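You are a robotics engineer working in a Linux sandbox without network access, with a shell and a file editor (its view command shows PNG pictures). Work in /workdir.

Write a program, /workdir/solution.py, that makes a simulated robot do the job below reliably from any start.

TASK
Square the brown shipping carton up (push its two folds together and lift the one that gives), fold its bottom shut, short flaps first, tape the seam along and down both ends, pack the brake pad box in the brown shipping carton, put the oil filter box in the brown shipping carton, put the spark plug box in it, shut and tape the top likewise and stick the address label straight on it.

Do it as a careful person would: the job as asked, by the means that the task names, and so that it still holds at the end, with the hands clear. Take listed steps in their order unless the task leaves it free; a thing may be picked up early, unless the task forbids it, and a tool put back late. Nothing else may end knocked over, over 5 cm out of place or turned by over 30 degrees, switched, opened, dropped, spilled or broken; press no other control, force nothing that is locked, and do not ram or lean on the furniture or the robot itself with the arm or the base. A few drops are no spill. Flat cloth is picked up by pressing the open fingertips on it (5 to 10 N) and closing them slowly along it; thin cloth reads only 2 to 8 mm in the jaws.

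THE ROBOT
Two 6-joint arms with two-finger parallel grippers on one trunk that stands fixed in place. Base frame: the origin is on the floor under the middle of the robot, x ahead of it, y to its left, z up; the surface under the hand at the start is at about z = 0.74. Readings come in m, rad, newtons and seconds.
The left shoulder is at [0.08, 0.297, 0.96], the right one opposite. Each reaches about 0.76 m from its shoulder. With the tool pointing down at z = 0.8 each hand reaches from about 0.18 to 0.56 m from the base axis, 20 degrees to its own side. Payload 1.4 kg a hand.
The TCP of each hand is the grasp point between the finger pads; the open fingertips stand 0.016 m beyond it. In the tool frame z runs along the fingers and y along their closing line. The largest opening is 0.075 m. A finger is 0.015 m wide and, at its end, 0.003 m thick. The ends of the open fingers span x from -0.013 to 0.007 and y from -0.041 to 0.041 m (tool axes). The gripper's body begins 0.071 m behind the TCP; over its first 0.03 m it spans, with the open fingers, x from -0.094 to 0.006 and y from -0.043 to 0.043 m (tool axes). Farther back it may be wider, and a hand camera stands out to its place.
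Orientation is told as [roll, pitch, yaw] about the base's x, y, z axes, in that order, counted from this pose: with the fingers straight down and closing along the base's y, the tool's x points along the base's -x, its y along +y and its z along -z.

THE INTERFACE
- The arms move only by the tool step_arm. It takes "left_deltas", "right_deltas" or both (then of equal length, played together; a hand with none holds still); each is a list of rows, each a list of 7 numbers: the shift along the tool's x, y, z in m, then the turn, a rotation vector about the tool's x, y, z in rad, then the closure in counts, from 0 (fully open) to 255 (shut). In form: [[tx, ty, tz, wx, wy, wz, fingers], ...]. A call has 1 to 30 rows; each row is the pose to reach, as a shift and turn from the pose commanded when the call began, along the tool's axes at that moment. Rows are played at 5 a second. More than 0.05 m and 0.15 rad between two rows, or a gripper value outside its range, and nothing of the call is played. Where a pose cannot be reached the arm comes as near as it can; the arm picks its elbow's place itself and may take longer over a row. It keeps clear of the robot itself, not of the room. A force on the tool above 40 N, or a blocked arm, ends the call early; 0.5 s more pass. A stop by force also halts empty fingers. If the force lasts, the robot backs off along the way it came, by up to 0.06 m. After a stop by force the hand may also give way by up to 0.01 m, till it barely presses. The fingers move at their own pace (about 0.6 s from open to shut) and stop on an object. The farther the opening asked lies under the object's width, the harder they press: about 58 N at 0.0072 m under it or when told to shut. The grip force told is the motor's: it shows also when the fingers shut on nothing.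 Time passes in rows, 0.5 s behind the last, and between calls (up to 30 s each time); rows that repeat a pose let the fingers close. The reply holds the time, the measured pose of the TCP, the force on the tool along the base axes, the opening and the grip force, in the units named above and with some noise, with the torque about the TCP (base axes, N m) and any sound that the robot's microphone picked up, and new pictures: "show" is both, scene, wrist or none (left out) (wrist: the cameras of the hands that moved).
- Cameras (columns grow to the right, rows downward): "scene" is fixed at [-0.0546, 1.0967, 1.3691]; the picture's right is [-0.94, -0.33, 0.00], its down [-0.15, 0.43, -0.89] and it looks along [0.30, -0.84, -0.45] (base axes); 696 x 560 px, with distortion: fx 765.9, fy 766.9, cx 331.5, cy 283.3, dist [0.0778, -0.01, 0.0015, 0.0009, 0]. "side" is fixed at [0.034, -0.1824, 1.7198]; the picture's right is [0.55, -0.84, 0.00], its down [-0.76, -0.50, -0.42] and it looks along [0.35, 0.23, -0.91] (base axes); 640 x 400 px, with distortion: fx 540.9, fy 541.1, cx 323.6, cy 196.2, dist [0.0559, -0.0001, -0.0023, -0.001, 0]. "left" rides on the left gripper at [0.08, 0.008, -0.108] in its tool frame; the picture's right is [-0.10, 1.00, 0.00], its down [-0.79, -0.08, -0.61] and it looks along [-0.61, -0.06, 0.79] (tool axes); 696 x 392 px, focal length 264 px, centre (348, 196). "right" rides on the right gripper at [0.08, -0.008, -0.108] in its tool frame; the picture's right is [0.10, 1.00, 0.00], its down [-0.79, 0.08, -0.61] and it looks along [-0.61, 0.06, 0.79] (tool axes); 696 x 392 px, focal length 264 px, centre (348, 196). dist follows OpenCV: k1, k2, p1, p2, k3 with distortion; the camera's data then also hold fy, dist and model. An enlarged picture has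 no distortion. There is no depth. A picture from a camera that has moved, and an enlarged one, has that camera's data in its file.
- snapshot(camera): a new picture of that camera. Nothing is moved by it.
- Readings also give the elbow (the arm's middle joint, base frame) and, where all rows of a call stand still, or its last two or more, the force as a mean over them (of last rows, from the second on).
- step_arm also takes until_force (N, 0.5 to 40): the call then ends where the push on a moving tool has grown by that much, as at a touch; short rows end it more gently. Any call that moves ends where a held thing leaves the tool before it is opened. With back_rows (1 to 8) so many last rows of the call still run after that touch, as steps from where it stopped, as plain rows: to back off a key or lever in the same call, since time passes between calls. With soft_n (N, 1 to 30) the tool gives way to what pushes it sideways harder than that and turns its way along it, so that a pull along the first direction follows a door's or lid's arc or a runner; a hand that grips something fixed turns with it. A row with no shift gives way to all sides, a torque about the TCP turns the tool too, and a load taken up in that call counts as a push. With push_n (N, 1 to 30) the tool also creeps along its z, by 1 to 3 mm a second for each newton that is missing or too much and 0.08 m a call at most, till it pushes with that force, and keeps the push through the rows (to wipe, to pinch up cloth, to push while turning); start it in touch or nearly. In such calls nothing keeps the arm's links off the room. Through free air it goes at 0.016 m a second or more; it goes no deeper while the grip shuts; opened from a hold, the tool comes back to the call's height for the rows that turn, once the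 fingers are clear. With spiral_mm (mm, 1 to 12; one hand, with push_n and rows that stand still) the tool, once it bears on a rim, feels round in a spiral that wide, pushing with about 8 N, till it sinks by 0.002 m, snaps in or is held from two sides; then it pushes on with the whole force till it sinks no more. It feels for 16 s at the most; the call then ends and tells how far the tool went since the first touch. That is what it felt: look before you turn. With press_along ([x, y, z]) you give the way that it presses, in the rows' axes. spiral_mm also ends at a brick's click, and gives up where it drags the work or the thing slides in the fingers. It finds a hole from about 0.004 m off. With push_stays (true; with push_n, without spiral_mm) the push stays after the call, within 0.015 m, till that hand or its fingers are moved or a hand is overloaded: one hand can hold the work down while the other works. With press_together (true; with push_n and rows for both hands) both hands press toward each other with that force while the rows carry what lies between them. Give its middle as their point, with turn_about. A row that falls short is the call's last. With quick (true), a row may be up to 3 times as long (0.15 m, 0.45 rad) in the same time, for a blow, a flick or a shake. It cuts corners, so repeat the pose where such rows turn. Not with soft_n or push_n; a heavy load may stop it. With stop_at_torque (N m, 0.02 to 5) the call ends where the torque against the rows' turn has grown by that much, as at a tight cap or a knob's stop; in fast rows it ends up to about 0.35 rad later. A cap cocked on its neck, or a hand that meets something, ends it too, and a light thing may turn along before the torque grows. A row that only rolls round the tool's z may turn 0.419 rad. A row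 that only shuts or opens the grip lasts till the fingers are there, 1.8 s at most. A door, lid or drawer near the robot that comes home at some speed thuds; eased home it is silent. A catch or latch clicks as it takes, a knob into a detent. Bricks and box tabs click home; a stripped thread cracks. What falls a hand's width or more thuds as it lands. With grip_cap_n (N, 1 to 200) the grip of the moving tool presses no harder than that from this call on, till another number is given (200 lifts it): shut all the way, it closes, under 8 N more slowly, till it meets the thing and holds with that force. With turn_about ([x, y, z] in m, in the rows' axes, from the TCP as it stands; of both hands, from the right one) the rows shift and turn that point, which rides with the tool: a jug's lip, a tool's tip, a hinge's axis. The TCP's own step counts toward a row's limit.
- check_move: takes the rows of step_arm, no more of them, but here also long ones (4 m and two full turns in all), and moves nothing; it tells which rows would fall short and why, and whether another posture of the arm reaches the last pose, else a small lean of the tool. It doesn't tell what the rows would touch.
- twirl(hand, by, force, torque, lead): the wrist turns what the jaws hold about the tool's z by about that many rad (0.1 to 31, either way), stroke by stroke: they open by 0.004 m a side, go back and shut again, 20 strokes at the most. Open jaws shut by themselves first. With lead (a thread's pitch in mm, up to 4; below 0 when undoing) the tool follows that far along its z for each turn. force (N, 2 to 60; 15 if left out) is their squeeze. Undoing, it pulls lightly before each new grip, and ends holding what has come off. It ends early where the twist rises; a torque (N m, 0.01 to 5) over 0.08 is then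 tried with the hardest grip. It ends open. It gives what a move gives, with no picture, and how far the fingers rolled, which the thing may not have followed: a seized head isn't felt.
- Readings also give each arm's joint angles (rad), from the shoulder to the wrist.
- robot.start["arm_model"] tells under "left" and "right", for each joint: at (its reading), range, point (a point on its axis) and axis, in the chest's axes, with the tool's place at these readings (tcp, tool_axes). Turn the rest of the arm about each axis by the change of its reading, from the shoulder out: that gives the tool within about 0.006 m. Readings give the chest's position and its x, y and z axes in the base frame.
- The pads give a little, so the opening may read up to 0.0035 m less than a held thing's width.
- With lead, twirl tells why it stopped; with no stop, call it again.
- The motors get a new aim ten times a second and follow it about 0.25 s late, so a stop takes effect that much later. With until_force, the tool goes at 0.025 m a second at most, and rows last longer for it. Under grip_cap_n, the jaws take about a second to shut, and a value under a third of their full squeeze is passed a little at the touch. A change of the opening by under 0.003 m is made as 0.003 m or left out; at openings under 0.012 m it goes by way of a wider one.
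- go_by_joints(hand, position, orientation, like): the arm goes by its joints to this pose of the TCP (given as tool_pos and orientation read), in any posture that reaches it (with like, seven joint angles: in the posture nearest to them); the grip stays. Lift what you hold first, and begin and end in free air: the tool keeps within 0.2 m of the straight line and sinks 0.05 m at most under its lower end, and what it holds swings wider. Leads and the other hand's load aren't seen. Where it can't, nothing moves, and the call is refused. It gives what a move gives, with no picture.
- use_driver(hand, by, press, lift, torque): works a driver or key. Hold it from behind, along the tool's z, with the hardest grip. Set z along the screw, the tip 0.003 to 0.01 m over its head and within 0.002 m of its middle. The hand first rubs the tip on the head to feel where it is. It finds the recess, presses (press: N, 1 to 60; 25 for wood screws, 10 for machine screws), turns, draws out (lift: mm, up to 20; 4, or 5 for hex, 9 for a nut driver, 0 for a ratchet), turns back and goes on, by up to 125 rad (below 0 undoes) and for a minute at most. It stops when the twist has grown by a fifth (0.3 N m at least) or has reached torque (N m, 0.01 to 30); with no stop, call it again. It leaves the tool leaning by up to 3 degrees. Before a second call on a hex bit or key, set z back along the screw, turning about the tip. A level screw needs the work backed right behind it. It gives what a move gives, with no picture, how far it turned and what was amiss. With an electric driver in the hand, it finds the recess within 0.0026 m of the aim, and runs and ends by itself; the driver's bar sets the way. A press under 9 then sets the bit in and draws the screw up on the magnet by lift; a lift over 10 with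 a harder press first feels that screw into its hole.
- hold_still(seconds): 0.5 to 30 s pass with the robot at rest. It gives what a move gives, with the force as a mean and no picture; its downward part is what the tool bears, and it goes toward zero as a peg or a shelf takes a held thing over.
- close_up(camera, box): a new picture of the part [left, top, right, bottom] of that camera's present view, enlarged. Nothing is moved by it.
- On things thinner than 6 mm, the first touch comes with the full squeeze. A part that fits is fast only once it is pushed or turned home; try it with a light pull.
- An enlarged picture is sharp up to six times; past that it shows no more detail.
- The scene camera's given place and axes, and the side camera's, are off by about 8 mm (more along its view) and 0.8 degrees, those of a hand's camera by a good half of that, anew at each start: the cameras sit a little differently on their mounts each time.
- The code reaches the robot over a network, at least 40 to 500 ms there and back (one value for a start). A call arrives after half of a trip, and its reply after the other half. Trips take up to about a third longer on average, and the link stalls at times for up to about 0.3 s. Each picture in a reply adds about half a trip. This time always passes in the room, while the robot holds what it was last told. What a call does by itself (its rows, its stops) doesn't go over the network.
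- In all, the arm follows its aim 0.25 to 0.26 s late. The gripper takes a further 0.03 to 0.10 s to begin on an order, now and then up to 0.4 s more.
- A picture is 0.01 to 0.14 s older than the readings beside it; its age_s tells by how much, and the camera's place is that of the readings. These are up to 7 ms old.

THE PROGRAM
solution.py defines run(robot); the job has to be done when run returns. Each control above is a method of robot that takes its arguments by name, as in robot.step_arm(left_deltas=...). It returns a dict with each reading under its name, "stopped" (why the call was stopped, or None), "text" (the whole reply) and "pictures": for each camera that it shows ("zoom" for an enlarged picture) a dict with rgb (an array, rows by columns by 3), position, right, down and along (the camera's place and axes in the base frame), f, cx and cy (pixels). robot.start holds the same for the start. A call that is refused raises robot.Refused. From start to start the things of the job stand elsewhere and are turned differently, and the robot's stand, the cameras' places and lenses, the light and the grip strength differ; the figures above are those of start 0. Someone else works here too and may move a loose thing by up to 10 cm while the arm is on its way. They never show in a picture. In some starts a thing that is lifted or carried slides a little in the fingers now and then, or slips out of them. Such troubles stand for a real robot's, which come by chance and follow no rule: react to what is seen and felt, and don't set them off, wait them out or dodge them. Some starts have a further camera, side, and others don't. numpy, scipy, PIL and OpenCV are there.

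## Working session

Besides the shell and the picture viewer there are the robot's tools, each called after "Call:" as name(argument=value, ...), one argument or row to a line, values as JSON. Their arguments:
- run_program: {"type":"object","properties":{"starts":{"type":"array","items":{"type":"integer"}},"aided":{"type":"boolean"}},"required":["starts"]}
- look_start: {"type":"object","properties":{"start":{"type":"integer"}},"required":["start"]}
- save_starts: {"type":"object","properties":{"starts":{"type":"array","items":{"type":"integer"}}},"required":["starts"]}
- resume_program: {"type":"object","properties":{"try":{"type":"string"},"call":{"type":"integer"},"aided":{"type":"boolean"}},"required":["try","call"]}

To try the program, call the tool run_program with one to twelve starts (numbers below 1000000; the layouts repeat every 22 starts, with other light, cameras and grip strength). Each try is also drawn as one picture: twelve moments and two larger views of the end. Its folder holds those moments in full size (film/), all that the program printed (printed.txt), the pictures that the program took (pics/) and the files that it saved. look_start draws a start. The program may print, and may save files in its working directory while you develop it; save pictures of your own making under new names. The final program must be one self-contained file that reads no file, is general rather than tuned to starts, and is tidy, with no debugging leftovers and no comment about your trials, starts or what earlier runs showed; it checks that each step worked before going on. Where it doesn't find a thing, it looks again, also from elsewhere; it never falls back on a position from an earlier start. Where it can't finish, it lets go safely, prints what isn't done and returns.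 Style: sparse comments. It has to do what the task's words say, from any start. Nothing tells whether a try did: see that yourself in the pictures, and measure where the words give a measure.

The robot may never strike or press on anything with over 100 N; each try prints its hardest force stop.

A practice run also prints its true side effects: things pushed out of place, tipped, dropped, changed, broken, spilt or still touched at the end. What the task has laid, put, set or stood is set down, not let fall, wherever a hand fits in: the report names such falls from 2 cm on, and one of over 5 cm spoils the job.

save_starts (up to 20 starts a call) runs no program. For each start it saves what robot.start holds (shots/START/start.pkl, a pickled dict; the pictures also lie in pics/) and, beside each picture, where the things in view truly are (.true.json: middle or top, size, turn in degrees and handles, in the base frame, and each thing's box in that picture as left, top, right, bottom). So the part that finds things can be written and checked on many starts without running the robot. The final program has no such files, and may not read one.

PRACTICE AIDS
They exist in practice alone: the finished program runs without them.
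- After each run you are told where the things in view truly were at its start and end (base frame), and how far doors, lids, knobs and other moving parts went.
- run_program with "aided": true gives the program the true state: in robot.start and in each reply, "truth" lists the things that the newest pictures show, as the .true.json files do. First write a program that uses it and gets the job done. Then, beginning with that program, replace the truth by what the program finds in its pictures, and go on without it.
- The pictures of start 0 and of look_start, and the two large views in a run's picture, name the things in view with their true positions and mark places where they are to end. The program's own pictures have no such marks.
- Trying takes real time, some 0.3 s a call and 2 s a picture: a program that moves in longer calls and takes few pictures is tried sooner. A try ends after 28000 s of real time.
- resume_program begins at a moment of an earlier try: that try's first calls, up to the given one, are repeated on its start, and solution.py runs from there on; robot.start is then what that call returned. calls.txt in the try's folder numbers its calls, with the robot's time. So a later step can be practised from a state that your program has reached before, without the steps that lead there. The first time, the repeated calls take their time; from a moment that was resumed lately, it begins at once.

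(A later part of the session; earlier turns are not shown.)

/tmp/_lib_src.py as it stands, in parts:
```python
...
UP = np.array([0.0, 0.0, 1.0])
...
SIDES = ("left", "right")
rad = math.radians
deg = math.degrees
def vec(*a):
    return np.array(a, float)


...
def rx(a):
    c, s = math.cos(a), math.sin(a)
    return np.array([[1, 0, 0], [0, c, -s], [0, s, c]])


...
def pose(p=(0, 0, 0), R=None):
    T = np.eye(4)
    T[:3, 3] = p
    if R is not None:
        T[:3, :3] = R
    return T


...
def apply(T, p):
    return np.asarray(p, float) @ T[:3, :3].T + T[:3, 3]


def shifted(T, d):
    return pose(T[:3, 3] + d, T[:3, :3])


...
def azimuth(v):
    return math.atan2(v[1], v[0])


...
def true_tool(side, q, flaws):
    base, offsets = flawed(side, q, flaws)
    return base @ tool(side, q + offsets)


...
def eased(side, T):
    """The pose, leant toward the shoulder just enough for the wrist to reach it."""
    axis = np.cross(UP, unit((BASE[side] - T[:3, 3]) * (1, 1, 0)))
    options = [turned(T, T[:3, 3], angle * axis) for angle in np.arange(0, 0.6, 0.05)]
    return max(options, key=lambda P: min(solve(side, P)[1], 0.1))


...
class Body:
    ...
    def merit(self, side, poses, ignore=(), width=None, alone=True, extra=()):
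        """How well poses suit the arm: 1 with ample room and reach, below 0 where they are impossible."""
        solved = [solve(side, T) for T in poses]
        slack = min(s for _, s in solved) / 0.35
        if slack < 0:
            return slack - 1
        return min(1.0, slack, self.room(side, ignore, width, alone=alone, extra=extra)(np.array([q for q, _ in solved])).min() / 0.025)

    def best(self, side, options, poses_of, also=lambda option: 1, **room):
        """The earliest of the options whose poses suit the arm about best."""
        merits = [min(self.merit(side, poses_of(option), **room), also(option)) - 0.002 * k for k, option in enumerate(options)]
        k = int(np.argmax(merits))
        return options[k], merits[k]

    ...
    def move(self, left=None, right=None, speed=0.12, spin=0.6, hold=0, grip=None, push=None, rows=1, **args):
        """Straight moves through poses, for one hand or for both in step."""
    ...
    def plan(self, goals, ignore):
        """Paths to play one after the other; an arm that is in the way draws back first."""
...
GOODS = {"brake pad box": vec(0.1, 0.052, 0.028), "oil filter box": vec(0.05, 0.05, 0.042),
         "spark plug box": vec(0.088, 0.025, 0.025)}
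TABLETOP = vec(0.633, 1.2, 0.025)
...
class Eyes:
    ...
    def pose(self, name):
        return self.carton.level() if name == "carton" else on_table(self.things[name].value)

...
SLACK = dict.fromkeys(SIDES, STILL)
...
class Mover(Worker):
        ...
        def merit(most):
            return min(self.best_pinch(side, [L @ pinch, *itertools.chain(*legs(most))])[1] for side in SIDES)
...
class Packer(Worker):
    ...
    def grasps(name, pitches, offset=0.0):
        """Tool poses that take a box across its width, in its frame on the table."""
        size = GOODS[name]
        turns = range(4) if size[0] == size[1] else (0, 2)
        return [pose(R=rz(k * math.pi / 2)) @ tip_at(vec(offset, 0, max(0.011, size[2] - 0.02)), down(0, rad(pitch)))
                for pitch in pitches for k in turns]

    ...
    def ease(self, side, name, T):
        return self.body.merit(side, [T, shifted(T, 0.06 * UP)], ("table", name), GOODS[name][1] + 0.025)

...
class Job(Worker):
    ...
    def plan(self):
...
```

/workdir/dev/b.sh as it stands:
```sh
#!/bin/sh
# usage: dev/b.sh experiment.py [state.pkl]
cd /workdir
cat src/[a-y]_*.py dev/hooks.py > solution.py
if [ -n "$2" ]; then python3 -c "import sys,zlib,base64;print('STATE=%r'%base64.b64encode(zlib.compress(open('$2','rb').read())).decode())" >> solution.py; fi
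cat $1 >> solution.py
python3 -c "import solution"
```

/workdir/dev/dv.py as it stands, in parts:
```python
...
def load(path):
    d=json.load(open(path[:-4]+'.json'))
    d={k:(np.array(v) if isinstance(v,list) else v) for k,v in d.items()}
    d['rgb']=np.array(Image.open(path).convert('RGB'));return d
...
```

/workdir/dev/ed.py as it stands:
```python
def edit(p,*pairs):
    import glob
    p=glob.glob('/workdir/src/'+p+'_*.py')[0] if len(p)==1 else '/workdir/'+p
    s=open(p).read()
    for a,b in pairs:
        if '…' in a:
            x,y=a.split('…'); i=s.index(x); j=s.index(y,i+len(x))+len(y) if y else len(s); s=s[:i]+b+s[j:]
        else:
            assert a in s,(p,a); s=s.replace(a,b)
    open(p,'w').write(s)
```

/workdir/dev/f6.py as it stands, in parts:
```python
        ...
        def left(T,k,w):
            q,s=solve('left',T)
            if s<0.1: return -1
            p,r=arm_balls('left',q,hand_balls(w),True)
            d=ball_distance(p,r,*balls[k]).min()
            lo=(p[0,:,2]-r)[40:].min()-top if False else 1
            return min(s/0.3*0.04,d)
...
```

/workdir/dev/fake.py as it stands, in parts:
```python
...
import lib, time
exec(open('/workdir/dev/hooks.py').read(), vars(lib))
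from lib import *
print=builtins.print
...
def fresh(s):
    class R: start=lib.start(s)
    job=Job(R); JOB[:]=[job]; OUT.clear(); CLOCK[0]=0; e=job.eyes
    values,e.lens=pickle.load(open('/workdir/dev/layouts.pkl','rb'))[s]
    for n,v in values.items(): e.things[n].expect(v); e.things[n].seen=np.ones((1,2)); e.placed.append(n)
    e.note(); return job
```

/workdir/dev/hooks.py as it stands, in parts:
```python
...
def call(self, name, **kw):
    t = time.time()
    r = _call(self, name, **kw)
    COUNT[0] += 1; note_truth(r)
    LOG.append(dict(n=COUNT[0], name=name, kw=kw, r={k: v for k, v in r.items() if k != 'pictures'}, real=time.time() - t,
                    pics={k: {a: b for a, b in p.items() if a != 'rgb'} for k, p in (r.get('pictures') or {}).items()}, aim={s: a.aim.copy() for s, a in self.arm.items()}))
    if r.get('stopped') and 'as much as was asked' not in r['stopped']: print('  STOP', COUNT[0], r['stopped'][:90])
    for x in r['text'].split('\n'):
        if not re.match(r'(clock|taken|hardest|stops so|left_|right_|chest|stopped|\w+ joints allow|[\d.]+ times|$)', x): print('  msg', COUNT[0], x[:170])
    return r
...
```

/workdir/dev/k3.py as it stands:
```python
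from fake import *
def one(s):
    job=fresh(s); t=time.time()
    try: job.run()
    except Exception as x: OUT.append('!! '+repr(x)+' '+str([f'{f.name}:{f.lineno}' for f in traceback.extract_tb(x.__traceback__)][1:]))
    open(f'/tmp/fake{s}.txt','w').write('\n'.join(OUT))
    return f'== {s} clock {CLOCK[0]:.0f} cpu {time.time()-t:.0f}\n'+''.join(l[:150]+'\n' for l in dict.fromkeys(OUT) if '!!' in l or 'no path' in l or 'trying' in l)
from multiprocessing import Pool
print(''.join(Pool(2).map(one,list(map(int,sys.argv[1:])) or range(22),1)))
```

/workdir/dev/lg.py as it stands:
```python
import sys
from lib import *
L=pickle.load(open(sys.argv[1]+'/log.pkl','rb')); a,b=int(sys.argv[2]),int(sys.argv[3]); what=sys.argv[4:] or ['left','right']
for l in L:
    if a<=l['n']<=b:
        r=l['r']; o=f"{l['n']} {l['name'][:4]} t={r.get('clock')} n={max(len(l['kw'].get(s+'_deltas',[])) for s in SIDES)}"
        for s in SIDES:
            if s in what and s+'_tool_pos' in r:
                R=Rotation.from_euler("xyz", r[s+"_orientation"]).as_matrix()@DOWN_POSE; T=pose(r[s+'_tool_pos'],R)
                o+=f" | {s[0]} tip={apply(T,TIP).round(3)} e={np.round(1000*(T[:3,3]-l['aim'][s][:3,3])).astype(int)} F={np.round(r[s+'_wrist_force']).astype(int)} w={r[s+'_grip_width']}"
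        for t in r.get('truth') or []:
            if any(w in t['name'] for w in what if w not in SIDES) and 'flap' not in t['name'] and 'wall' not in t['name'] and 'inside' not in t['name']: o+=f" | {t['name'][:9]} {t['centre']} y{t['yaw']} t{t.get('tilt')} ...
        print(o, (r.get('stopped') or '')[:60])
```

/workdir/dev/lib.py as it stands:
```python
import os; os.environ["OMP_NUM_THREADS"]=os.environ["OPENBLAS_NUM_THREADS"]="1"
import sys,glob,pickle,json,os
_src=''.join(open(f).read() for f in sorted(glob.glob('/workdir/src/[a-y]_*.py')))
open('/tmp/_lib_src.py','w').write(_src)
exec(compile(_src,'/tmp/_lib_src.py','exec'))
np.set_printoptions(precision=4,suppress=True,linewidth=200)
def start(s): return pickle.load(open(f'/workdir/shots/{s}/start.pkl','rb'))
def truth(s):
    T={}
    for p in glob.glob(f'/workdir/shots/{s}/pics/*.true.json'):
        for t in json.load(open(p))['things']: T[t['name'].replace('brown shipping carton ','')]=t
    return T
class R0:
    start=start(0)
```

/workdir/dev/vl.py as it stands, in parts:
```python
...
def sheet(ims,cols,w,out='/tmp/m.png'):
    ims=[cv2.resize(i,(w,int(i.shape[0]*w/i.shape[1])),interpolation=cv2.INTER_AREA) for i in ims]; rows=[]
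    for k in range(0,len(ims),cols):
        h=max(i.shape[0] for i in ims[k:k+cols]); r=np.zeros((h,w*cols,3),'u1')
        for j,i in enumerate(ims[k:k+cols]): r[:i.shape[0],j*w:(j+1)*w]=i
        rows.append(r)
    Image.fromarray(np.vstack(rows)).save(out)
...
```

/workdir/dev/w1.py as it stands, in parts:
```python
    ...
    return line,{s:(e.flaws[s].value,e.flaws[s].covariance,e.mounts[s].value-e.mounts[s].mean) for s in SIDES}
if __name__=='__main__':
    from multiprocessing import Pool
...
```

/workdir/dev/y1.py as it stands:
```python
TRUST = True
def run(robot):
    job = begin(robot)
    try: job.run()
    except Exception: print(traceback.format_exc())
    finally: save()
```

```bash
cd /workdir/dev; python3 - <<'E'
from ed import edit
edit('j',("body.move(left=shifted(body.left.aim, 0.04 * UP + 0.04 * L[:3, 0]), push=SLACK, speed=0.06)",'body.move(left=eased("left", shifted(body.left.aim, 0.03 * UP + 0.02 * L[:3, 1])), push=SLACK, speed=0.06)'))
E
python3 k3.py 0 7; cd ..; sh dev/b.sh dev/y1.py
```

```text
== 0 clock 830 cpu 12
== 7 clock 810 cpu 12
```

Call:
run_program(
  starts=[13,5,9,14],
  aided=true,
)

```text
start 13: the program ran to its end; ended at 155 s after 108 calls; force stops 0; side effects: none; picture: runs/052_start13/film.png
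truly, at the start (base frame, m): brown shipping carton middle [0.36, -0.004, 0.742], turned -79.0 degrees; brake pad box middle [0.609, 0.14, 0.754], turned 154.0 degrees; brown shipping carton inside top [0.316, -0.013, 0.818], turned -79.0 degrees; oil filter box middle [0.461, 0.182, 0.761], turned 164.0 degrees; spark plug box middle [0.383, 0.281, 0.752], turned 52.0 degrees; address label middle [0.421, -0.406, 0.815], turned -84.0 degrees; brown shipping carton back bottom flap middle [0.3, -0.168, 0.751], turned to 0.0 degrees (shut 90.0, open 0.0); brown shipping carton back wall middle [0.387, -0.152, 0.751], turned to 178.0 degrees (shut 90.0, open 0.0); brown shipping carton right bottom flap middle [0.31, -0.197, 0.744], turned to -0.0 degrees (shut 90.0, open 0.0); brown shipping carton right wall middle [0.393, -0.181, 0.744], turned to 2.0 degrees (shut 90.0, open 0.0); brown shipping carton front bottom flap middle [0.272, -0.021, 0.742], turned to 0.0 degrees (shut 90.0, open 0.0); brown shipping carton left bottom flap middle [0.271, 0.009, 0.748], turned to 0.0 degrees (shut 90.0, open 0.0); brown shipping carton left wall middle [0.354, 0.025, 0.748], turned to 2.0 degrees (shut 90.0, open 0.0); brown shipping carton back top flap middle [0.475, -0.135, 0.751], turned to 0.0 degrees (shut 90.0, open 0.0); brown shipping carton left top flap middle [0.437, 0.041, 0.748], turned to 0.0 degrees (shut 90.0, open 0.0); brown shipping carton right top flap middle [0.477, -0.165, 0.744], turned to -0.0 degrees (shut 90.0, open 0.0)
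truly, at the end (base frame, m): brown shipping carton middle [0.36, -0.004, 0.742], turned -79.0 degrees; brake pad box middle [0.487, 0.371, 0.754], turned -90.0 degrees; brown shipping carton inside top [0.316, -0.013, 0.818], turned -79.0 degrees; oil filter box middle [0.333, 0.369, 0.761], turned 0.0 degrees; spark plug box middle [0.396, 0.28, 0.752], turned 44.0 degrees; address label middle [0.421, -0.406, 0.815], turned -84.0 degrees; red tape gun middle [0.49, -0.616, 0.769], turned 24.0 degrees; brown shipping carton left top flap middle [0.437, 0.041, 0.748], turned to 0.0 degrees (shut 90.0, open 0.0); label feeder middle [0.446, -0.403, 0.777], turned -84.0 degrees; brown shipping carton left wall middle [0.354, 0.025, 0.748], turned to 2.0 degrees (shut 90.0, open 0.0); brown shipping carton front top flap middle [0.447, 0.012, 0.742], turned to 0.0 degrees (shut 90.0, open 0.0); brown shipping carton left bottom flap middle [0.271, 0.009, 0.748], turned to 0.0 degrees (shut 90.0, open 0.0); brown shipping carton front bottom flap middle [0.272, -0.021, 0.742], turned to 0.0 degrees (shut 90.0, open 0.0); brown shipping carton back top flap middle [0.475, -0.135, 0.751], turned to 0.0 degrees (shut 90.0, open 0.0); brown shipping carton back wall middle [0.387, -0.152, 0.751], turned to 178.0 degrees (shut 90.0, open 0.0)
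truly, parts that move: brown shipping carton back bottom flap turns from 90 (shut) to 0 (open) degrees: 0 at the start, 0 to 0 on the way, 0 at the end; brown shipping carton back wall turns from 90 (shut) to 0 (open) degrees: 178 at the start, 178 to 178 on the way, 178 at the end; brown shipping carton right bottom flap turns from 90 (shut) to 0 (open) degrees: -0 at the start, -0 to -0 on the way, -0 at the end; brown shipping carton right wall turns from 90 (shut) to 0 (open) degrees: 2 at the start, 2 to 2 on the way, 2 at the end; brown shipping carton front bottom flap turns from 90 (shut) to 0 (open) degrees: 0 at the start, 0 to 0 on the way, 0 at the end; brown shipping carton left bottom flap turns from 90 (shut) to 0 (open) degrees: 0 at the start, 0 to 0 on the way, 0 at the end; brown shipping carton left wall turns from 90 (shut) to 0 (open) degrees: 2 at the start, 2 to 2 on the way, 2 at the end; brown shipping carton back top flap turns from 90 (shut) to 0 (open) degrees: 0 at the start, 0 to 0 on the way, 0 at the end
[('00_move', 58)] ^^^^^^^^^^^^^^^
  File "solution.py", line 526, in play
    raise Failed(why)
<run_path>.Failed: stopped in row 3 (left hand): the held thing left the tool; the commanded pose is now the measured one

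start 5: the program ran to its end; ended at 84 s after 63 calls; force stops 0; side effects: none; picture: runs/052_start5/film.png
truly, at the start (base frame, m): brown shipping carton middle [0.378, 0.035, 0.742], turned -83.0 degrees; brake pad box middle [0.407, 0.219, 0.754], turned 141.0 degrees; brown shipping carton inside top [0.334, 0.029, 0.818], turned -83.0 degrees; oil filter box middle [0.606, 0.286, 0.761], turned 99.0 degrees; spark plug box middle [0.267, 0.338, 0.752], turned 69.0 degrees; address label middle [0.509, -0.316, 0.815], turned -98.0 degrees; brown shipping carton back bottom flap middle [0.309, -0.125, 0.751], turned to 0.0 degrees (shut 90.0, open 0.0); brown shipping carton front bottom flap middle [0.29, 0.023, 0.742], turned to 0.0 degrees (shut 90.0, open 0.0); brown shipping carton left bottom flap middle [0.29, 0.054, 0.748], turned to 0.0 degrees (shut 90.0, open 0.0); brown shipping carton left wall middle [0.374, 0.065, 0.748], turned to 2.0 degrees (shut 90.0, open 0.0); brown shipping carton back wall middle [0.397, -0.114, 0.751], turned to 178.0 degrees (shut 90.0, open 0.0); brown shipping carton left top flap middle [0.458, 0.076, 0.748], turned to 0.0 degrees (shut 90.0, open 0.0); brown shipping carton front top flap middle [0.466, 0.046, 0.742], turned to 0.0 degrees (shut 90.0, open 0.0); brown shipping carton back top flap middle [0.485, -0.102, 0.751], turned to 0.0 degrees (shut 90.0, open 0.0); leaflet middle [0.653, -0.007, 0.873], turned -87.0 degrees; label feeder middle [0.534, -0.319, 0.777], turned -98.0 degrees
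truly, at the end (base frame, m): brown shipping carton middle [0.378, 0.035, 0.742], turned -83.0 degrees; brake pad box middle [0.408, 0.22, 0.754], turned 144.0 degrees; brown shipping carton inside top [0.334, 0.029, 0.818], turned -83.0 degrees; oil filter box middle [0.606, 0.286, 0.761], turned 99.0 degrees; spark plug box middle [0.267, 0.338, 0.752], turned 69.0 degrees; address label middle [0.509, -0.316, 0.815], turned -98.0 degrees; red tape gun middle [0.429, -0.509, 0.769], turned 34.0 degrees; brown shipping carton left top flap middle [0.458, 0.076, 0.748], turned to 0.0 degrees (shut 90.0, open 0.0); brown shipping carton left wall middle [0.374, 0.065, 0.748], turned to 2.0 degrees (shut 90.0, open 0.0); brown shipping carton front top flap middle [0.466, 0.046, 0.742], turned to 0.0 degrees (shut 90.0, open 0.0); brown shipping carton left bottom flap middle [0.29, 0.054, 0.748], turned to 0.0 degrees (shut 90.0, open 0.0); brown shipping carton front bottom flap middle [0.29, 0.023, 0.742], turned to 0.0 degrees (shut 90.0, open 0.0); label feeder middle [0.534, -0.319, 0.777], turned -98.0 degrees; leaflet middle [0.653, -0.007, 0.873], turned -87.0 degrees; brown shipping carton back top flap middle [0.485, -0.102, 0.751], turned to 0.0 degrees (shut 90.0, open 0.0); brown shipping carton back wall middle [0.397, -0.114, 0.751], turned to 178.0 degrees (shut 90.0, open 0.0)
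truly, parts that move: brown shipping carton back bottom flap turns from 90 (shut) to 0 (open) degrees: 0 at the start, 0 to 0 on the way, 0 at the end; brown shipping carton front bottom flap turns from 90 (shut) to 0 (open) degrees: 0 at the start, 0 to 0 on the way, 0 at the end; brown shipping carton left bottom flap turns from 90 (shut) to 0 (open) degrees: 0 at the start, 0 to 0 on the way, 0 at the end; brown shipping carton left wall turns from 90 (shut) to 0 (open) degrees: 2 at the start, 2 to 2 on the way, 2 at the end; brown shipping carton back wall turns from 90 (shut) to 0 (open) degrees: 178 at the start, 178 to 178 on the way, 178 at the end; brown shipping carton left top flap turns from 90 (shut) to 0 (open) degrees: 0 at the start, 0 to 0 on the way, 0 at the end; brown shipping carton front top flap turns from 90 (shut) to 0 (open) degrees: 0 at the start, 0 to 0 on the way, 0 at the end; brown shipping carton back top flap turns from 90 (shut) to 0 (open) degrees: 0 at the start, 0 to 0 on the way, 0 at the end
[('00_move', 55)] ^^^^^^^^^^^^^^^
  File "solution.py", line 526, in play
    raise Failed(why)
<run_path>.Failed: stopped in row 3 (left hand): the held thing left the tool; the commanded pose is now the measured one

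start 9: the program ran to its end; ended at 875 s after 634 calls; force stops 0; side effects: none; picture: runs/052_start9/film.png
truly, at the start (base frame, m): brown shipping carton middle [0.376, -0.032, 0.742], turned -92.0 degrees; brake pad box middle [0.375, 0.159, 0.754], turned 140.0 degrees; brown shipping carton inside top [0.332, -0.031, 0.818], turned -92.0 degrees; oil filter box middle [0.536, 0.102, 0.761], turned 113.0 degrees; spark plug box middle [0.498, 0.316, 0.752], turned 149.0 degrees; address label middle [0.501, -0.386, 0.815], turned -91.0 degrees; brown shipping carton left wall middle [0.377, -0.002, 0.748], turned to 2.0 degrees (shut 90.0, open 0.0); brown shipping carton left bottom flap middle [0.293, 0.001, 0.748], turned to 0.0 degrees (shut 90.0, open 0.0); brown shipping carton left top flap middle [0.462, -0.005, 0.748], turned to 0.0 degrees (shut 90.0, open 0.0); brown shipping carton front bottom flap middle [0.288, -0.029, 0.742], turned to 0.0 degrees (shut 90.0, open 0.0); red tape gun middle [0.447, -0.532, 0.769], turned 1.0 degrees; brown shipping carton front top flap middle [0.465, -0.035, 0.742], turned to 0.0 degrees (shut 90.0, open 0.0); label feeder middle [0.527, -0.387, 0.777], turned -91.0 degrees; brown shipping carton right bottom flap middle [0.285, -0.209, 0.744], turned to -0.0 degrees (shut 90.0, open 0.0); brown shipping carton right wall middle [0.37, -0.212, 0.744], turned to 2.0 degrees (shut 90.0, open 0.0); brown shipping carton back bottom flap middle [0.282, -0.179, 0.751], turned to 0.0 degrees (shut 90.0, open 0.0)
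truly, at the end (base frame, m): brown shipping carton middle [0.442, 0.02, 0.792], turned -89.0 degrees; brake pad box middle [0.369, 0.062, 0.773], turned -116.0 degrees; oil filter box middle [0.401, 0.016, 0.764], turned 178.0 degrees; spark plug box middle [0.344, -0.038, 0.76], turned 91.0 degrees; address label middle [0.501, -0.386, 0.815], turned -91.0 degrees; brown shipping carton left top flap middle [0.365, 0.086, 0.85], turned to 72.8 degrees (shut 90.0, open 0.0); brown shipping carton right top flap middle [0.364, -0.053, 0.837], turned to 92.5 degrees (shut 90.0, open 0.0); brown shipping carton back top flap middle [0.288, 0.011, 0.881], turned to 0.3 degrees (shut 90.0, open 0.0); brown shipping carton left wall middle [0.363, 0.122, 0.792], turned to 87.4 degrees (shut 90.0, open 0.0); brown shipping carton right wall middle [0.367, -0.091, 0.792], turned to 87.4 degrees (shut 90.0, open 0.0); brown shipping carton front top flap middle [0.442, 0.02, 0.881], turned to -1.4 degrees (shut 90.0, open 0.0); brown shipping carton back wall middle [0.288, 0.011, 0.792], turned to 92.6 degrees (shut 90.0, open 0.0); brown shipping carton left bottom flap middle [0.365, 0.084, 0.745], turned to 89.7 degrees (shut 90.0, open 0.0); brown shipping carton right bottom flap middle [0.364, -0.053, 0.745], turned to 89.7 degrees (shut 90.0, open 0.0); brown shipping carton back bottom flap middle [0.326, 0.012, 0.742], turned to 90.0 degrees (shut 90.0, open 0.0); brown shipping carton front bottom flap middle [0.403, 0.02, 0.742], turned to 90.0 degrees (shut 90.0, open 0.0)
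truly, parts that move: brown shipping carton left wall turns from 90 (shut) to 0 (open) degrees: 2 at the start, 2 to 135 on the way, 87.4 at the end; brown shipping carton left bottom flap turns from 90 (shut) to 0 (open) degrees: 0 at the start, 0 to 156.1 on the way, 89.7 at the end; brown shipping carton left top flap turns from 90 (shut) to 0 (open) degrees: 0 at the start, -51.6 to 121.2 on the way, 72.8 at the end; brown shipping carton front bottom flap turns from 90 (shut) to 0 (open) degrees: 0 at the start, 0 to 90.4 on the way, 90 at the end; brown shipping carton front top flap turns from 90 (shut) to 0 (open) degrees: 0 at the start, -3.3 to 2 on the way, -1.4 at the end; brown shipping carton right bottom flap turns from 90 (shut) to 0 (open) degrees: -0 at the start, -0 to 151.2 on the way, 89.7 at the end; brown shipping carton right wall turns from 90 (shut) to 0 (open) degrees: 2 at the start, 2 to 135 on the way, 87.4 at the end; brown shipping carton back bottom flap turns from 90 (shut) to 0 (open) degrees: 0 at the start, 0 to 90.3 on the way, 90 at the end
[('14_pack', 577)] ^^^^^^^^^^^^^^^^^^^^^^^^^^^^^^^^^^^^^^^^^^^^^^^^^^^^^^^^^^^^^^^^^^^
  File "solution.py", line 1987, in achieve
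    raise Failed(f"could not {what}")
<run_path>.Failed: could not fold the short flaps

start 14: the program ran to its end; ended at 247 s after 210 calls; force stops 0; side effects: none; picture: runs/052_start14/film.png
truly, at the start (base frame, m): brown shipping carton middle [0.303, -0.039, 0.742], turned -87.0 degrees; brake pad box middle [0.304, 0.163, 0.754], turned 123.0 degrees; brown shipping carton inside top [0.259, -0.041, 0.818], turned -87.0 degrees; oil filter box middle [0.45, 0.183, 0.761], turned -128.0 degrees; spark plug box middle [0.322, 0.319, 0.752], turned -81.0 degrees; address label middle [0.386, -0.36, 0.815], turned -107.0 degrees; brown shipping carton back wall middle [0.311, -0.188, 0.751], turned to 178.0 degrees (shut 90.0, open 0.0); brown shipping carton back bottom flap middle [0.222, -0.193, 0.751], turned to 0.0 degrees (shut 90.0, open 0.0); brown shipping carton back top flap middle [0.4, -0.184, 0.751], turned to 0.0 degrees (shut 90.0, open 0.0); brown shipping carton left wall middle [0.302, -0.009, 0.748], turned to 2.0 degrees (shut 90.0, open 0.0); brown shipping carton front bottom flap middle [0.215, -0.043, 0.742], turned to 0.0 degrees (shut 90.0, open 0.0); brown shipping carton front top flap middle [0.392, -0.034, 0.742], turned to 0.0 degrees (shut 90.0, open 0.0); brown shipping carton left bottom flap middle [0.217, -0.013, 0.748], turned to 0.0 degrees (shut 90.0, open 0.0); brown shipping carton left top flap middle [0.387, -0.004, 0.748], turned to 0.0 degrees (shut 90.0, open 0.0); label feeder middle [0.411, -0.368, 0.777], turned -107.0 degrees; leaflet middle [0.656, -0.208, 0.873], turned -94.0 degrees
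truly, at the end (base frame, m): brown shipping carton middle [0.373, 0.029, 0.742], turned -90.0 degrees; brake pad box middle [0.428, 0.301, 0.754], turned 90.0 degrees; brown shipping carton inside top [0.328, 0.029, 0.818], turned -90.0 degrees; oil filter box middle [0.553, 0.314, 0.761], turned 90.0 degrees; spark plug box middle [0.322, 0.319, 0.752], turned -81.0 degrees; address label middle [0.386, -0.36, 0.815], turned -107.0 degrees; brown shipping carton right wall middle [0.374, -0.151, 0.744], turned to 2.0 degrees (shut 90.0, open 0.0); brown shipping carton left wall middle [0.373, 0.059, 0.748], turned to 2.0 degrees (shut 90.0, open 0.0); brown shipping carton back wall middle [0.374, -0.121, 0.751], turned to 178.0 degrees (shut 90.0, open 0.0); brown shipping carton right bottom flap middle [0.289, -0.151, 0.744], turned to -0.0 degrees (shut 90.0, open 0.0); brown shipping carton left bottom flap middle [0.288, 0.059, 0.748], turned to 0.0 degrees (shut 90.0, open 0.0); label feeder middle [0.411, -0.368, 0.777], turned -107.0 degrees; brown shipping carton right top flap middle [0.459, -0.15, 0.744], turned to -0.0 degrees (shut 90.0, open 0.0); brown shipping carton left top flap middle [0.458, 0.06, 0.748], turned to 0.0 degrees (shut 90.0, open 0.0); brown shipping carton back bottom flap middle [0.285, -0.121, 0.751], turned to 0.0 degrees (shut 90.0, open 0.0); brown shipping carton back top flap middle [0.463, -0.12, 0.751], turned to 0.0 degrees (shut 90.0, open 0.0)
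truly, parts that move: brown shipping carton back wall turns from 90 (shut) to 0 (open) degrees: 178 at the start, 178 to 178 on the way, 178 at the end; brown shipping carton back bottom flap turns from 90 (shut) to 0 (open) degrees: 0 at the start, 0 to 0 on the way, 0 at the end; brown shipping carton back top flap turns from 90 (shut) to 0 (open) degrees: 0 at the start, 0 to 0 on the way, 0 at the end; brown shipping carton left wall turns from 90 (shut) to 0 (open) degrees: 2 at the start, 2 to 2 on the way, 2 at the end; brown shipping carton front bottom flap turns from 90 (shut) to 0 (open) degrees: 0 at the start, 0 to 0 on the way, 0 at the end; brown shipping carton front top flap turns from 90 (shut) to 0 (open) degrees: 0 at the start, 0 to 0 on the way, 0 at the end; brown shipping carton left bottom flap turns from 90 (shut) to 0 (open) degrees: 0 at the start, 0 to 0 on the way, 0 at the end; brown shipping carton left top flap turns from 90 (shut) to 0 (open) degrees: 0 at the start, 0 to 0 on the way, 0 at the end
[('00_move', 56)] ~~~~^^^^^^^^^^^^^^^^^^^^^^^^^^^^^^^^^^^^^^^^^^^^^^^^^^^^^^^^^^^^^^^^^^
  File "solution.py", line 1987, in achieve
    raise Failed(f"could not {what}")
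<run_path>.Failed: could not square the carton
```

```bash
cd /workdir; tail -12 runs/052_start5/out.txt | cut -c1-150 | grep File; cd dev; python3 lg.py ../runs/052_start5 61 63 left brake; python3 lg.py ../runs/052_start13 107 108 left spark; grep -v "^see\|^survey" ../runs/052_start14/out.txt | cut -c1-170 | sed -n '1,32p'
```

```text
  File "solution.py", line 1800, in pick
  File "solution.py", line 543, in move
  File "solution.py", line 526, in play
61 step t=78.5 n=5 | l tip=[0.402 0.223 0.75 ] e=[-3  5 -1] F=[0 0 1] w=0.0751 | brake pad [0.407, 0.219, 0.754] y141.0 t0  
62 step t=81.8 n=5 | l tip=[0.402 0.224 0.749] e=[-4  5 -2] F=[-1  1  2] w=0.0513 | brake pad [0.407, 0.219, 0.754] y141.0 t0  
63 step t=83.8 n=3 | l tip=[0.404 0.224 0.804] e=[-1  5  3] F=[-1  1 -2] w=0.0381 | brake pad [0.408, 0.22, 0.754] y144.0 t0  stopped in row 3 (left hand): the held thing left the tool; 
107 step t=152.8 n=5 | l tip=[0.379 0.282 0.75 ] e=[-6  0 -1] F=[ 0 -1  2] w=0.0243 | spark plu [0.381, 0.29, 0.753] y51.0 t90  
108 step t=155.1 n=3 | l tip=[0.385 0.281 0.805] e=[ 0 -1  4] F=[0 0 0] w=0.0 | spark plu [0.396, 0.28, 0.752] y44.0 t90  stopped in row 3 (left hand): the held thing left the tool; 
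flaws left [  0   7  -9 -72  21 -77   1   0   1   2  -9  18  16]
flaws right [  7   5  -5  53  33 -38  -1   0  -1   3  -6  17  17]
tape spot [ 0.42 -0.06  0.74] 45.0 [6.3 1.  0.6 1.  1.  1.  0.9 0.7 1.  0.4 0.6]
station [ 0.3525 -0.6224  0.74  ] 35.0 0.6
shift gun 1.0
gun in hand 1 0.68 [ 0.    -0.001 -0.004 -0.007  0.005 -0.006] roller err [0. 4. 0.]
MARK 00_move 56 t 66.9
brake pad box 0.6 left [0.43 0.31 0.74]
set down [-0.0018 -0.0005 -0.0042]
oil filter box 0.6 left [0.55 0.31 0.74]
set down [0.0007 0.0031 0.0014]
#126 open f=8 aim=2 angle=6.2 reach=-0.020 left=-0.013 le=[ -5 -13   4] re=[-5 20  8]: th=2  c=[374 -38 746] yaw=-1 turn=-0 tilt=0 FL=[1 0 0] FR=[ 3 -1 -2]
#127 open f=12 aim=10 angle=19.8 reach=-0.030 left=-0.025 le=[ -8 -23   9] re=[-8 33 14]: th=2  c=[374 -39 746] yaw=-1 turn=-0 tilt=0 FL=[0 0 1] FR=[-1  1 -3]
#147 open f=8 aim=2 angle=6.9 reach=-0.021 left=-0.015 le=[ -6 -14   4] re=[-3 21  9]: th=2  c=[374 -40 746] yaw=-1 turn=-0 tilt=0 FL=[1 2 0] FR=[ 3  0 -3]
#148 open f=12 aim=11 angle=21.9 reach=-0.029 left=-0.026 le=[ -7 -24   9] re=[-8 33 15]: th=2  c=[373 -42 746] yaw=-0 turn=-0 tilt=0 FL=[0 0 1] FR=[ 0  0 -3]
#166 open f=8 aim=2 angle=6.3 reach=-0.021 left=-0.016 le=[ -6 -15   4] re=[-5 21  8]: th=2  c=[373 -44 746] yaw=0 turn=-0 tilt=0 FL=[-1  1  2] FR=[ 4 -1 -2]
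#167 open f=12 aim=10 angle=19.9 reach=-0.031 left=-0.027 le=[ -7 -26   9] re=[-12  34  13]: th=2  c=[373 -44 746] yaw=0 turn=-0 tilt=0 FL=[-2  2  1] FR=[ 1  0 -4]
#186 open f=8 aim=2 angle=6.2 reach=-0.022 left=-0.014 le=[ -5 -13   4] re=[-6 22  8]: th=2  c=[373 -45 746] yaw=0 turn=-0 tilt=0 FL=[0 1 1] FR=[ 4 -1 -3]
#205 open f=8 aim=2 angle=6.9 reach=-0.022 left=-0.014 le=[ -5 -14   5] re=[-2 22  9]: th=2  c=[374 -46 746] yaw=0 turn=-0 tilt=0 FL=[-2  1  2] FR=[ 4 -1 -2]
Traceback (most recent call last):
  File "solution.py", line 2251, in run
    try: job.run()
         ~~~~~~~^^
  File "solution.py", line 2062, in run
    self.square()
    ~~~~~~~~~~~^^
  File "solution.py", line 2027, in square
    self.achieve("square the carton", lambda: self.carton.angle > rad(74), act, 5)
    ~~~~~~~~~~~~^^^^^^^^^^^^^^^^^^^^^^^^^^^^^^^^^^^^^^^^^^^^^^^^^^^^^^^^^^^^^^^^^^
  File "solution.py", line 1987, in achieve
    raise Failed(f"could not {what}")
<run_path>.Failed: could not square the carton
```

```bash
cd /workdir/dev; python3 - <<'E'
from ed import edit
edit('dev/hooks.py',("aim={s: a.aim.copy() for s, a in self.arm.items()}))","aim={s: a.aim.copy() for s, a in self.arm.items()}, pose={s: a.pose for s, a in self.arm.items()}, push={s: a.push for s, a in self.arm.items()}))"))
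edit('dev/lg.py',("T=pose(r[s+'_tool_pos'],R)","T=l['pose'][s] if 'pose' in l else true_tool(s,np.delete(r[s+'_joint angles'],2),ST['arms'][s]['flaws'])"),("for l in L:","ST=pickle.load(open(sorted(glob.glob(sys.argv[1]+'/state*'))[0],'rb')) if 'pose' not in L[0] else None\nfor l in L:"),("w={r[s+'_grip_width']}","w={r[s+'_grip_width']} g={r[s+'_gripper_force']}"))
E
python3 lg.py ../runs/052_start5 61 63 left; python3 lg.py ../runs/052_start13 63 67 left;python3 lg.py ../runs/052_start13 106 108 left; python3 lg.py ../runs/052_start14 117 127 left right
```

```text
61 step t=78.5 n=5 | l tip=[0.405 0.221 0.75 ] e=[-2  2 -1] F=[0 0 1] w=0.0751 g=0.0 
62 step t=81.8 n=5 | l tip=[0.404 0.221 0.748] e=[-3  2 -3] F=[-1  1  2] w=0.0513 g=14.3 
63 step t=83.8 n=3 | l tip=[0.406 0.22  0.802] e=[-1  1  1] F=[-1  1 -2] w=0.0381 g=0.0 stopped in row 3 (left hand): the held thing left the tool; 
63 snap t=None n=0 
64 step t=84.1 n=5 | l tip=[0.607 0.142 0.752] e=[-2  1  1] F=[0 1 2] w=0.0749 g=0.1 
65 step t=87.4 n=5 | l tip=[0.608 0.142 0.749] e=[-2  1 -2] F=[-1  1  1] w=0.0513 g=13.1 
66 step t=88.9 n=3 | l tip=[0.604 0.143 0.788] e=[ -6   2 -13] F=[-1  0 -5] w=0.0513 g=13.0 
67 step t=94.4 n=24 | l tip=[0.484 0.368 0.793] e=[-6 -2 -8] F=[1 0 0] w=0.0513 g=12.8 
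106 step t=149.4 n=5 | l tip=[0.376 0.286 0.747] e=[-8  4 -4] F=[ 0 -2  3] w=0.0498 g=0.1 
107 step t=152.8 n=5 | l tip=[0.377 0.286 0.747] e=[-7  3 -4] F=[ 0 -1  2] w=0.0243 g=8.5 
108 step t=155.1 n=3 | l tip=[0.384 0.284 0.803] e=[0 2 2] F=[0 0 0] w=0.0 g=13.5 stopped in row 3 (left hand): the held thing left the tool; 
117 snap t=None n=0 
118 snap t=None n=0 
119 snap t=None n=0 
120 step t=158.0 n=2 | l tip=[0.372 0.159 0.755] e=[-5  1 -3] F=[ 0 -1  2] w=0.0 g=40.8 | r tip=[ 0.366 -0.235  0.76 ] e=[-3 -1  2] F=[-1  0 10] w=0.0 g=40.9 
121 step t=159.9 n=7 | l tip=[0.373 0.157 0.742] e=[-4  0 14] F=[0 2 1] w=0.0 g=40.8 | r tip=[ 0.367 -0.235  0.761] e=[-3  0  3] F=[0 0 3] w=0.0 g=41.1 stopped in row 6 (left hand): the force on the tool changed 
122 step t=161.4 n=7 | l tip=[0.373 0.158 0.742] e=[0 1 0] F=[-1  1  2] w=0.0 g=41.0 | r tip=[ 0.367 -0.235  0.761] e=[-2  0 33] F=[ 0 -1  4] w=0.0 g=40.6 stopped in row 4 (right hand): the force on the tool changed
123 step t=163.3 n=6 | l tip=[0.373 0.159 0.742] e=[0 1 0] F=[-1 -1  4] w=0.0 g=40.8 | r tip=[ 0.366 -0.21   0.763] e=[-4  0 -2] F=[ 4 -1 -3] w=0.0 g=40.7 
124 step t=164.4 n=2 | l tip=[0.373 0.159 0.742] e=[0 1 0] F=[0 1 2] w=0.0 g=41.2 | r tip=[ 0.364 -0.214  0.763] e=[-6  1 -3] F=[ 2  0 -4] w=0.0 g=40.8 
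125 step t=165.4 n=2 | l tip=[0.373 0.159 0.742] e=[0 1 0] F=[0 0 4] w=0.0 g=40.7 | r tip=[ 0.368 -0.217  0.765] e=[-2 -2 -1] F=[-1  2 -3] w=0.0 g=41.2 
126 step t=166.5 n=2 | l tip=[0.367 0.143 0.746] e=[ -6 -14   4] F=[1 0 0] w=0.0 g=41.0 | r tip=[ 0.364 -0.185  0.775] e=[-5 21  9] F=[ 3 -1 -2] w=0.0 g=40.8 
127 step t=167.8 n=3 | l tip=[0.364 0.131 0.752] e=[ -8 -25  10] F=[0 0 1] w=0.0 g=40.4 | r tip=[ 0.361 -0.168  0.801] e=[-9 35 15] F=[-1  1 -3] w=0.0 g=40.9 
```

```bash
cd /workdir; grep "^see\|^BAD\|^MARK\|gun in\|^trying\|^inside\|STOP" runs/052_start9/out.txt | cut -c1-110 | sed 's/ 0 0 0 0 0 0 0 0 0//; s/carton //' | paste -s -d'|' | fold -w 4000
```

```text
see 0 #31 gun 0.54 0 -1 0 1s|gun in hand 1 0.66 [ 0.002  0.    -0.003 -0.005  0.022 -0.009] roller err [-1.  4. -2.]|see 2 #52 gun 0.61 -1 1 0 0s|see 3 #56 0.89 -2 -1 0 0 1s|MARK 00_move 56 t 69.6|see 4 #62 brake pad box 0.87 -1 -2 0 0s|see 5 #76 brake pad box 0.89 -1 0 0 0s|see 6 #83 oil filter box 0.72 0 -2 0 0s|see 7 #95 oil filter box 0.70 0 0 0 0s|see 8 #101 spark plug box 0.88 0 0 0 0s|see 9 #114 spark plug box 0.82 1 -2 0 0s|see 10 #123 0.87 -2 0 0 0 1s|see 11 #132 0.94 -1 0 0 0 1s|see 12 #140 0.84 -1 -1 0 0 1s|see 13 #166 0.87 -2 0 0 0 1s|MARK 01_square 166 t 224.6|see 14 #174 0.69 0 0 -1 0 1s|see 15 #187 0.92 0 0 0 0 0 0 -2 0 0 -1 1 0 -1 1s|MARK 02_turn 187 t 250.2|see 16 #192 0.79 -1 0 0 1 1s|see 17 #204 0.77 -1 0 0 0 0 -1 0 0 0 1 0 -1 -1 1s|MARK 03_fold 204 t 273.2|BAD 18 #209 0.71 -2 0 0 -1 0 0 0 0 0 1 -1 12 12 1s|BAD 19 #221 0.46 -5 -2 0 -1 0 0 1 0 0 0 -3 8 20 5s|MARK 04_place 221 t 293.6|see 20 #229 0.90 -1 -1 3 -2 1s|see 21 #247 0.87 -1 -1 0 0 0 1 -1 0 0 -1 0 3 -1 1s|MARK 05_fold 247 t 332.4|see 22 #253 0.86 -1 0 2 -2 1s|see 23 #269 0.90 -1 -1 0 0 0 0 0 0 0 -1 0 4 -1 1s|see 24 #275 0.88 -1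 0 2 -2 1s|see 25 #292 0.68 -1 -1 0 0 0 -2 1 0 0 -1 0 2 -1 1s|MARK 06_fold 292 t 381.8|see 26 #298 gun 0.64 0 1 0 0s|see 27 #309 0.80 -1 -1 0 0 0 0 0 0 0 -1 -1 -1 0 1s|gun in hand 28 0.54 [ 0.002 -0.     0.    -0.009 -0.003 -0.015] roller err [-3. -2. -4.]|see 28 #320 0.71 -1 0 0 -1 0 1 0 0 0 2 -1 -2 0 1s|gun in hand 30 0.50 [ 0.003  0.001 -0.     0.001  0.052  0.002] roller err [-1.  2. -1.]|see 31 #376 gun 0.67 0 0 1 0s|see 31 #376 0.82 -1 0 0 0 0 0 0 0 0 -1 0 0 0 1s|see 32 #383 0.76 0 -1 0 0 0 0 0 0 0 -1 -2 0 0 1s|MARK 07_tape 383 t 528.4|BAD 33 #392 0.50 -4 -2 0 -1 0 0 0 0 0 -1 0 34 34 5s|BAD 34 #404 0.72 -1 1 0 0 0 1 0 0 0 0 -2 34 17 1s|MARK 08_place 404 t 561.2|BAD 35 #410 0.60 -1 0 0 -1 0 0 0 0 0 17 0 52 52 1s|see 36 #423 0.78 -1 0 0 0 0 0 1 0 0 0 0 1 0 1s|MARK 09_turn 423 t 584.1|see 37 #431 0.70 -2 -2 -1 -1 1s|see 38 #444 0.83 0 0 0 0 0 0 1 0 1 0 0 1 0 1s|MARK 10_turn 444 t 611.4|see 39 #450 0.75 -1 -1 0 0 0 0 0 1 1 0 0 0 0 1s|see 40 #458 0.78 -1 0 0 0 0 0 0 1 2 0 0 0 0 1s|MARK 11_spread 458 t 632.0|inside brake pad box 0.15181150022698484 0.056349873843566024|see 41 #466 brake pad box 0.81 0 0 0 0s|  STOP 470 stopped in row 1 (left hand): the held thing left the tool; the commanded pose is now the |trying to pack the brake pad box: stopped in row 1 (left hand): the held thing left the tool; the commanded po|see 42 #478 0.81 -1 0 0 0 1s|see 43 #489 brake pad box 0.82 -1 -2 0 1s|inside brake pad box 0.18293825019405535 0.010933557611438183|see 44 #496 brake pad box 0.84 -1 -2 0 0s|see 45 #517 0.76 -1 -1 0 0 0 0 0 0 1 0 0 0 0 1s|inside brake pad box 1.0784012065804174 0.012615643397813289|MARK 12_pack 517 t 714.9|inside oil filter box 0.10031351106005318 0.00672834314550042|see 46 #525 oil filter box 0.53 -1 -2 -1 1s|inside oil filter box 0.1724548817527384 0.009251471825063078|see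 47 #532 oil filter box 0.48 0 -3 -1 1s|see 48 #551 0.76 -1 -1 0 0 0 1 -1 0 1 0 0 0 0 1s|inside oil filter box 0.9482849769882111 0.015138772077375946|MARK 13_pack 551 t 760.2|inside spark plug box 0.5516440161524693 0.0672834314550042|see 49 #557 spark plug box 0.82 0 1 0 0s|see 50 #577 0.81 -1 0 0 0 1s|inside spark plug box 1.094151752677174 0.1808242220353238|MARK 14_pack 577 t 797.9|see 51 #584 0.65 -2 0 0 0 0 0 3 0 0 0 0 0 0 1s|BAD 52 #596 0.80 -1 0 0 0 0 0 1 18 0 0 0 0 0 1s|see 53 #603 0.79 -1 1 0 1 0 0 1 -1 -1 0 0 0 0 1s|BAD 54 #615 0.80 -1 0 0 0 0 0 1 16 0 0 0 0 0 1s|see 55 #622 0.81 -1 1 0 0 0 0 1 -1 -1 0 0 0 0 1s|BAD 56 #634 0.79 -1 0 0 0 0 0 1 16 0 0 0 0 0 1s
```

```bash
cd /workdir/dev; cat > k4.py <<'E'
from fake import *
from vl import sheet
def plot(job,extra=()):
    im=np.full((200,300,3),255,'u1'); P=lambda p:np.int32(np.c_[(0.55-p[:,1])*220,(0.95-p[:,0])*220]*8)
    def box(T,h,c): cv2.polylines(im,[cv2.convexHull(P(apply(T,h*np.array(list(itertools.product((-1,1),repeat=3))))))],True,c,1,cv2.LINE_AA,3)
    e=job.eyes; box(e.pose('table')@pose((.316,0,0)),TABLETOP/2,(150,150,150))
    for n,(T,h) in job.body.boxes.items():
        if n not in('table','post') and n not in ('carton left','carton right'): box(T,h,{'br':(255,0,0),'oi':(0,0,255),'sp':(200,160,0),'ca':(190,150,120)}.get(n[:2],(0,0,0)))
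    for T,h,c in extra: box(T,vec(*h,0),c)
    return im
if __name__=='__main__':
    ims=[]
    for s in list(map(int,sys.argv[1:])) or range(22):
        job=fresh(s); job.plan()
        im=plot(job,[(job.flat_spot@pose((0,-.075,0)),(.127,.18),(0,200,0)),(job.tape_spot,(.079,.109),(255,0,255)),(job.turn_spot,(.079,.109),(0,200,200))]); cv2.putText(im,str(s),(3,15),0,.5,(0,0,0)); ims.append(im)
    sheet(ims,5,300)
E
python3 k4.py 1 2 3 4 6 11 12 15 16 17
```

```text
(no output)
```

View /tmp/m.png

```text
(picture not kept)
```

```bash
cd /workdir
cd dev; cat > k5.py <<'E'
from fake import *
for s in range(22):
    job=fresh(s); p=job.packer
    for n in GOODS:
        T=job.eyes.pose(n); best={}
        for lean in (0,10,16):
            best[lean]=max((round(p.ease(side,n,T@H@pose(R=rx(rad(sg*lean)))),2),side[0],pitch) for side in SIDES for pitch in (0,15,-15,30,45,58,-30) for H in p.grasps(n,(pitch,)) for sg in (1,-1))
        if best[0][0]<0.5: print(s,n[:5],T[:2,3].round(2),round(deg(azimuth(T[:3,0]))),*[f'{k}:{v[0]},{v[1]},{v[2]}' for k,v in best.items()])
E
python3 k5.py
```

```text
5 oil f [0.61 0.29] 9 0:0.48,l,45 10:1.0,l,58 16:1.0,l,58
6 brake [0.54 0.13] -6 0:0.42,r,58 10:0.6,l,30 16:0.73,l,30
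7 brake [0.58 0.14] -54 0:0.32,l,30 10:0.4,l,30 16:0.35,l,45
11 brake [0.49 0.12] -90 0:0.46,l,0 10:0.5,l,58 16:0.52,l,58
11 oil f [0.7  0.17] 2 0:0.27,l,45 10:0.3,l,45 16:0.27,l,45
11 spark [0.57 0.16] 77 0:-1.07,r,58 10:0.77,l,45 16:0.75,l,58
12 oil f [0.66 0.14] 82 0:0.45,l,45 10:0.74,l,45 16:0.65,l,45
15 brake [0.61 0.12] 79 0:-1.46,r,58 10:-0.22,r,58 16:0.99,l,58
16 oil f [ 0.63 -0.09] 49 0:-0.4,r,45 10:0.59,r,45 16:0.79,r,30
16 spark [0.59 0.15] 66 0:-0.91,r,58 10:0.86,l,30 16:1.0,l,30
17 brake [ 0.67 -0.07] 58 0:-0.98,r,58 10:0.16,r,45 16:0.08,r,45
17 spark [0.64 0.07] 36 0:-1.0,r,58 10:0.27,l,45 16:0.21,l,45
19 oil f [0.69 0.12] 56 0:0.38,l,45 10:0.56,l,58 16:1.0,l,58
20 oil f [0.63 0.07] 54 0:0.02,l,45 10:0.32,l,45 16:0.63,l,45
21 spark [0.23 0.34] -84 0:0.31,r,58 10:0.81,l,-15 16:1.0,l,0
```

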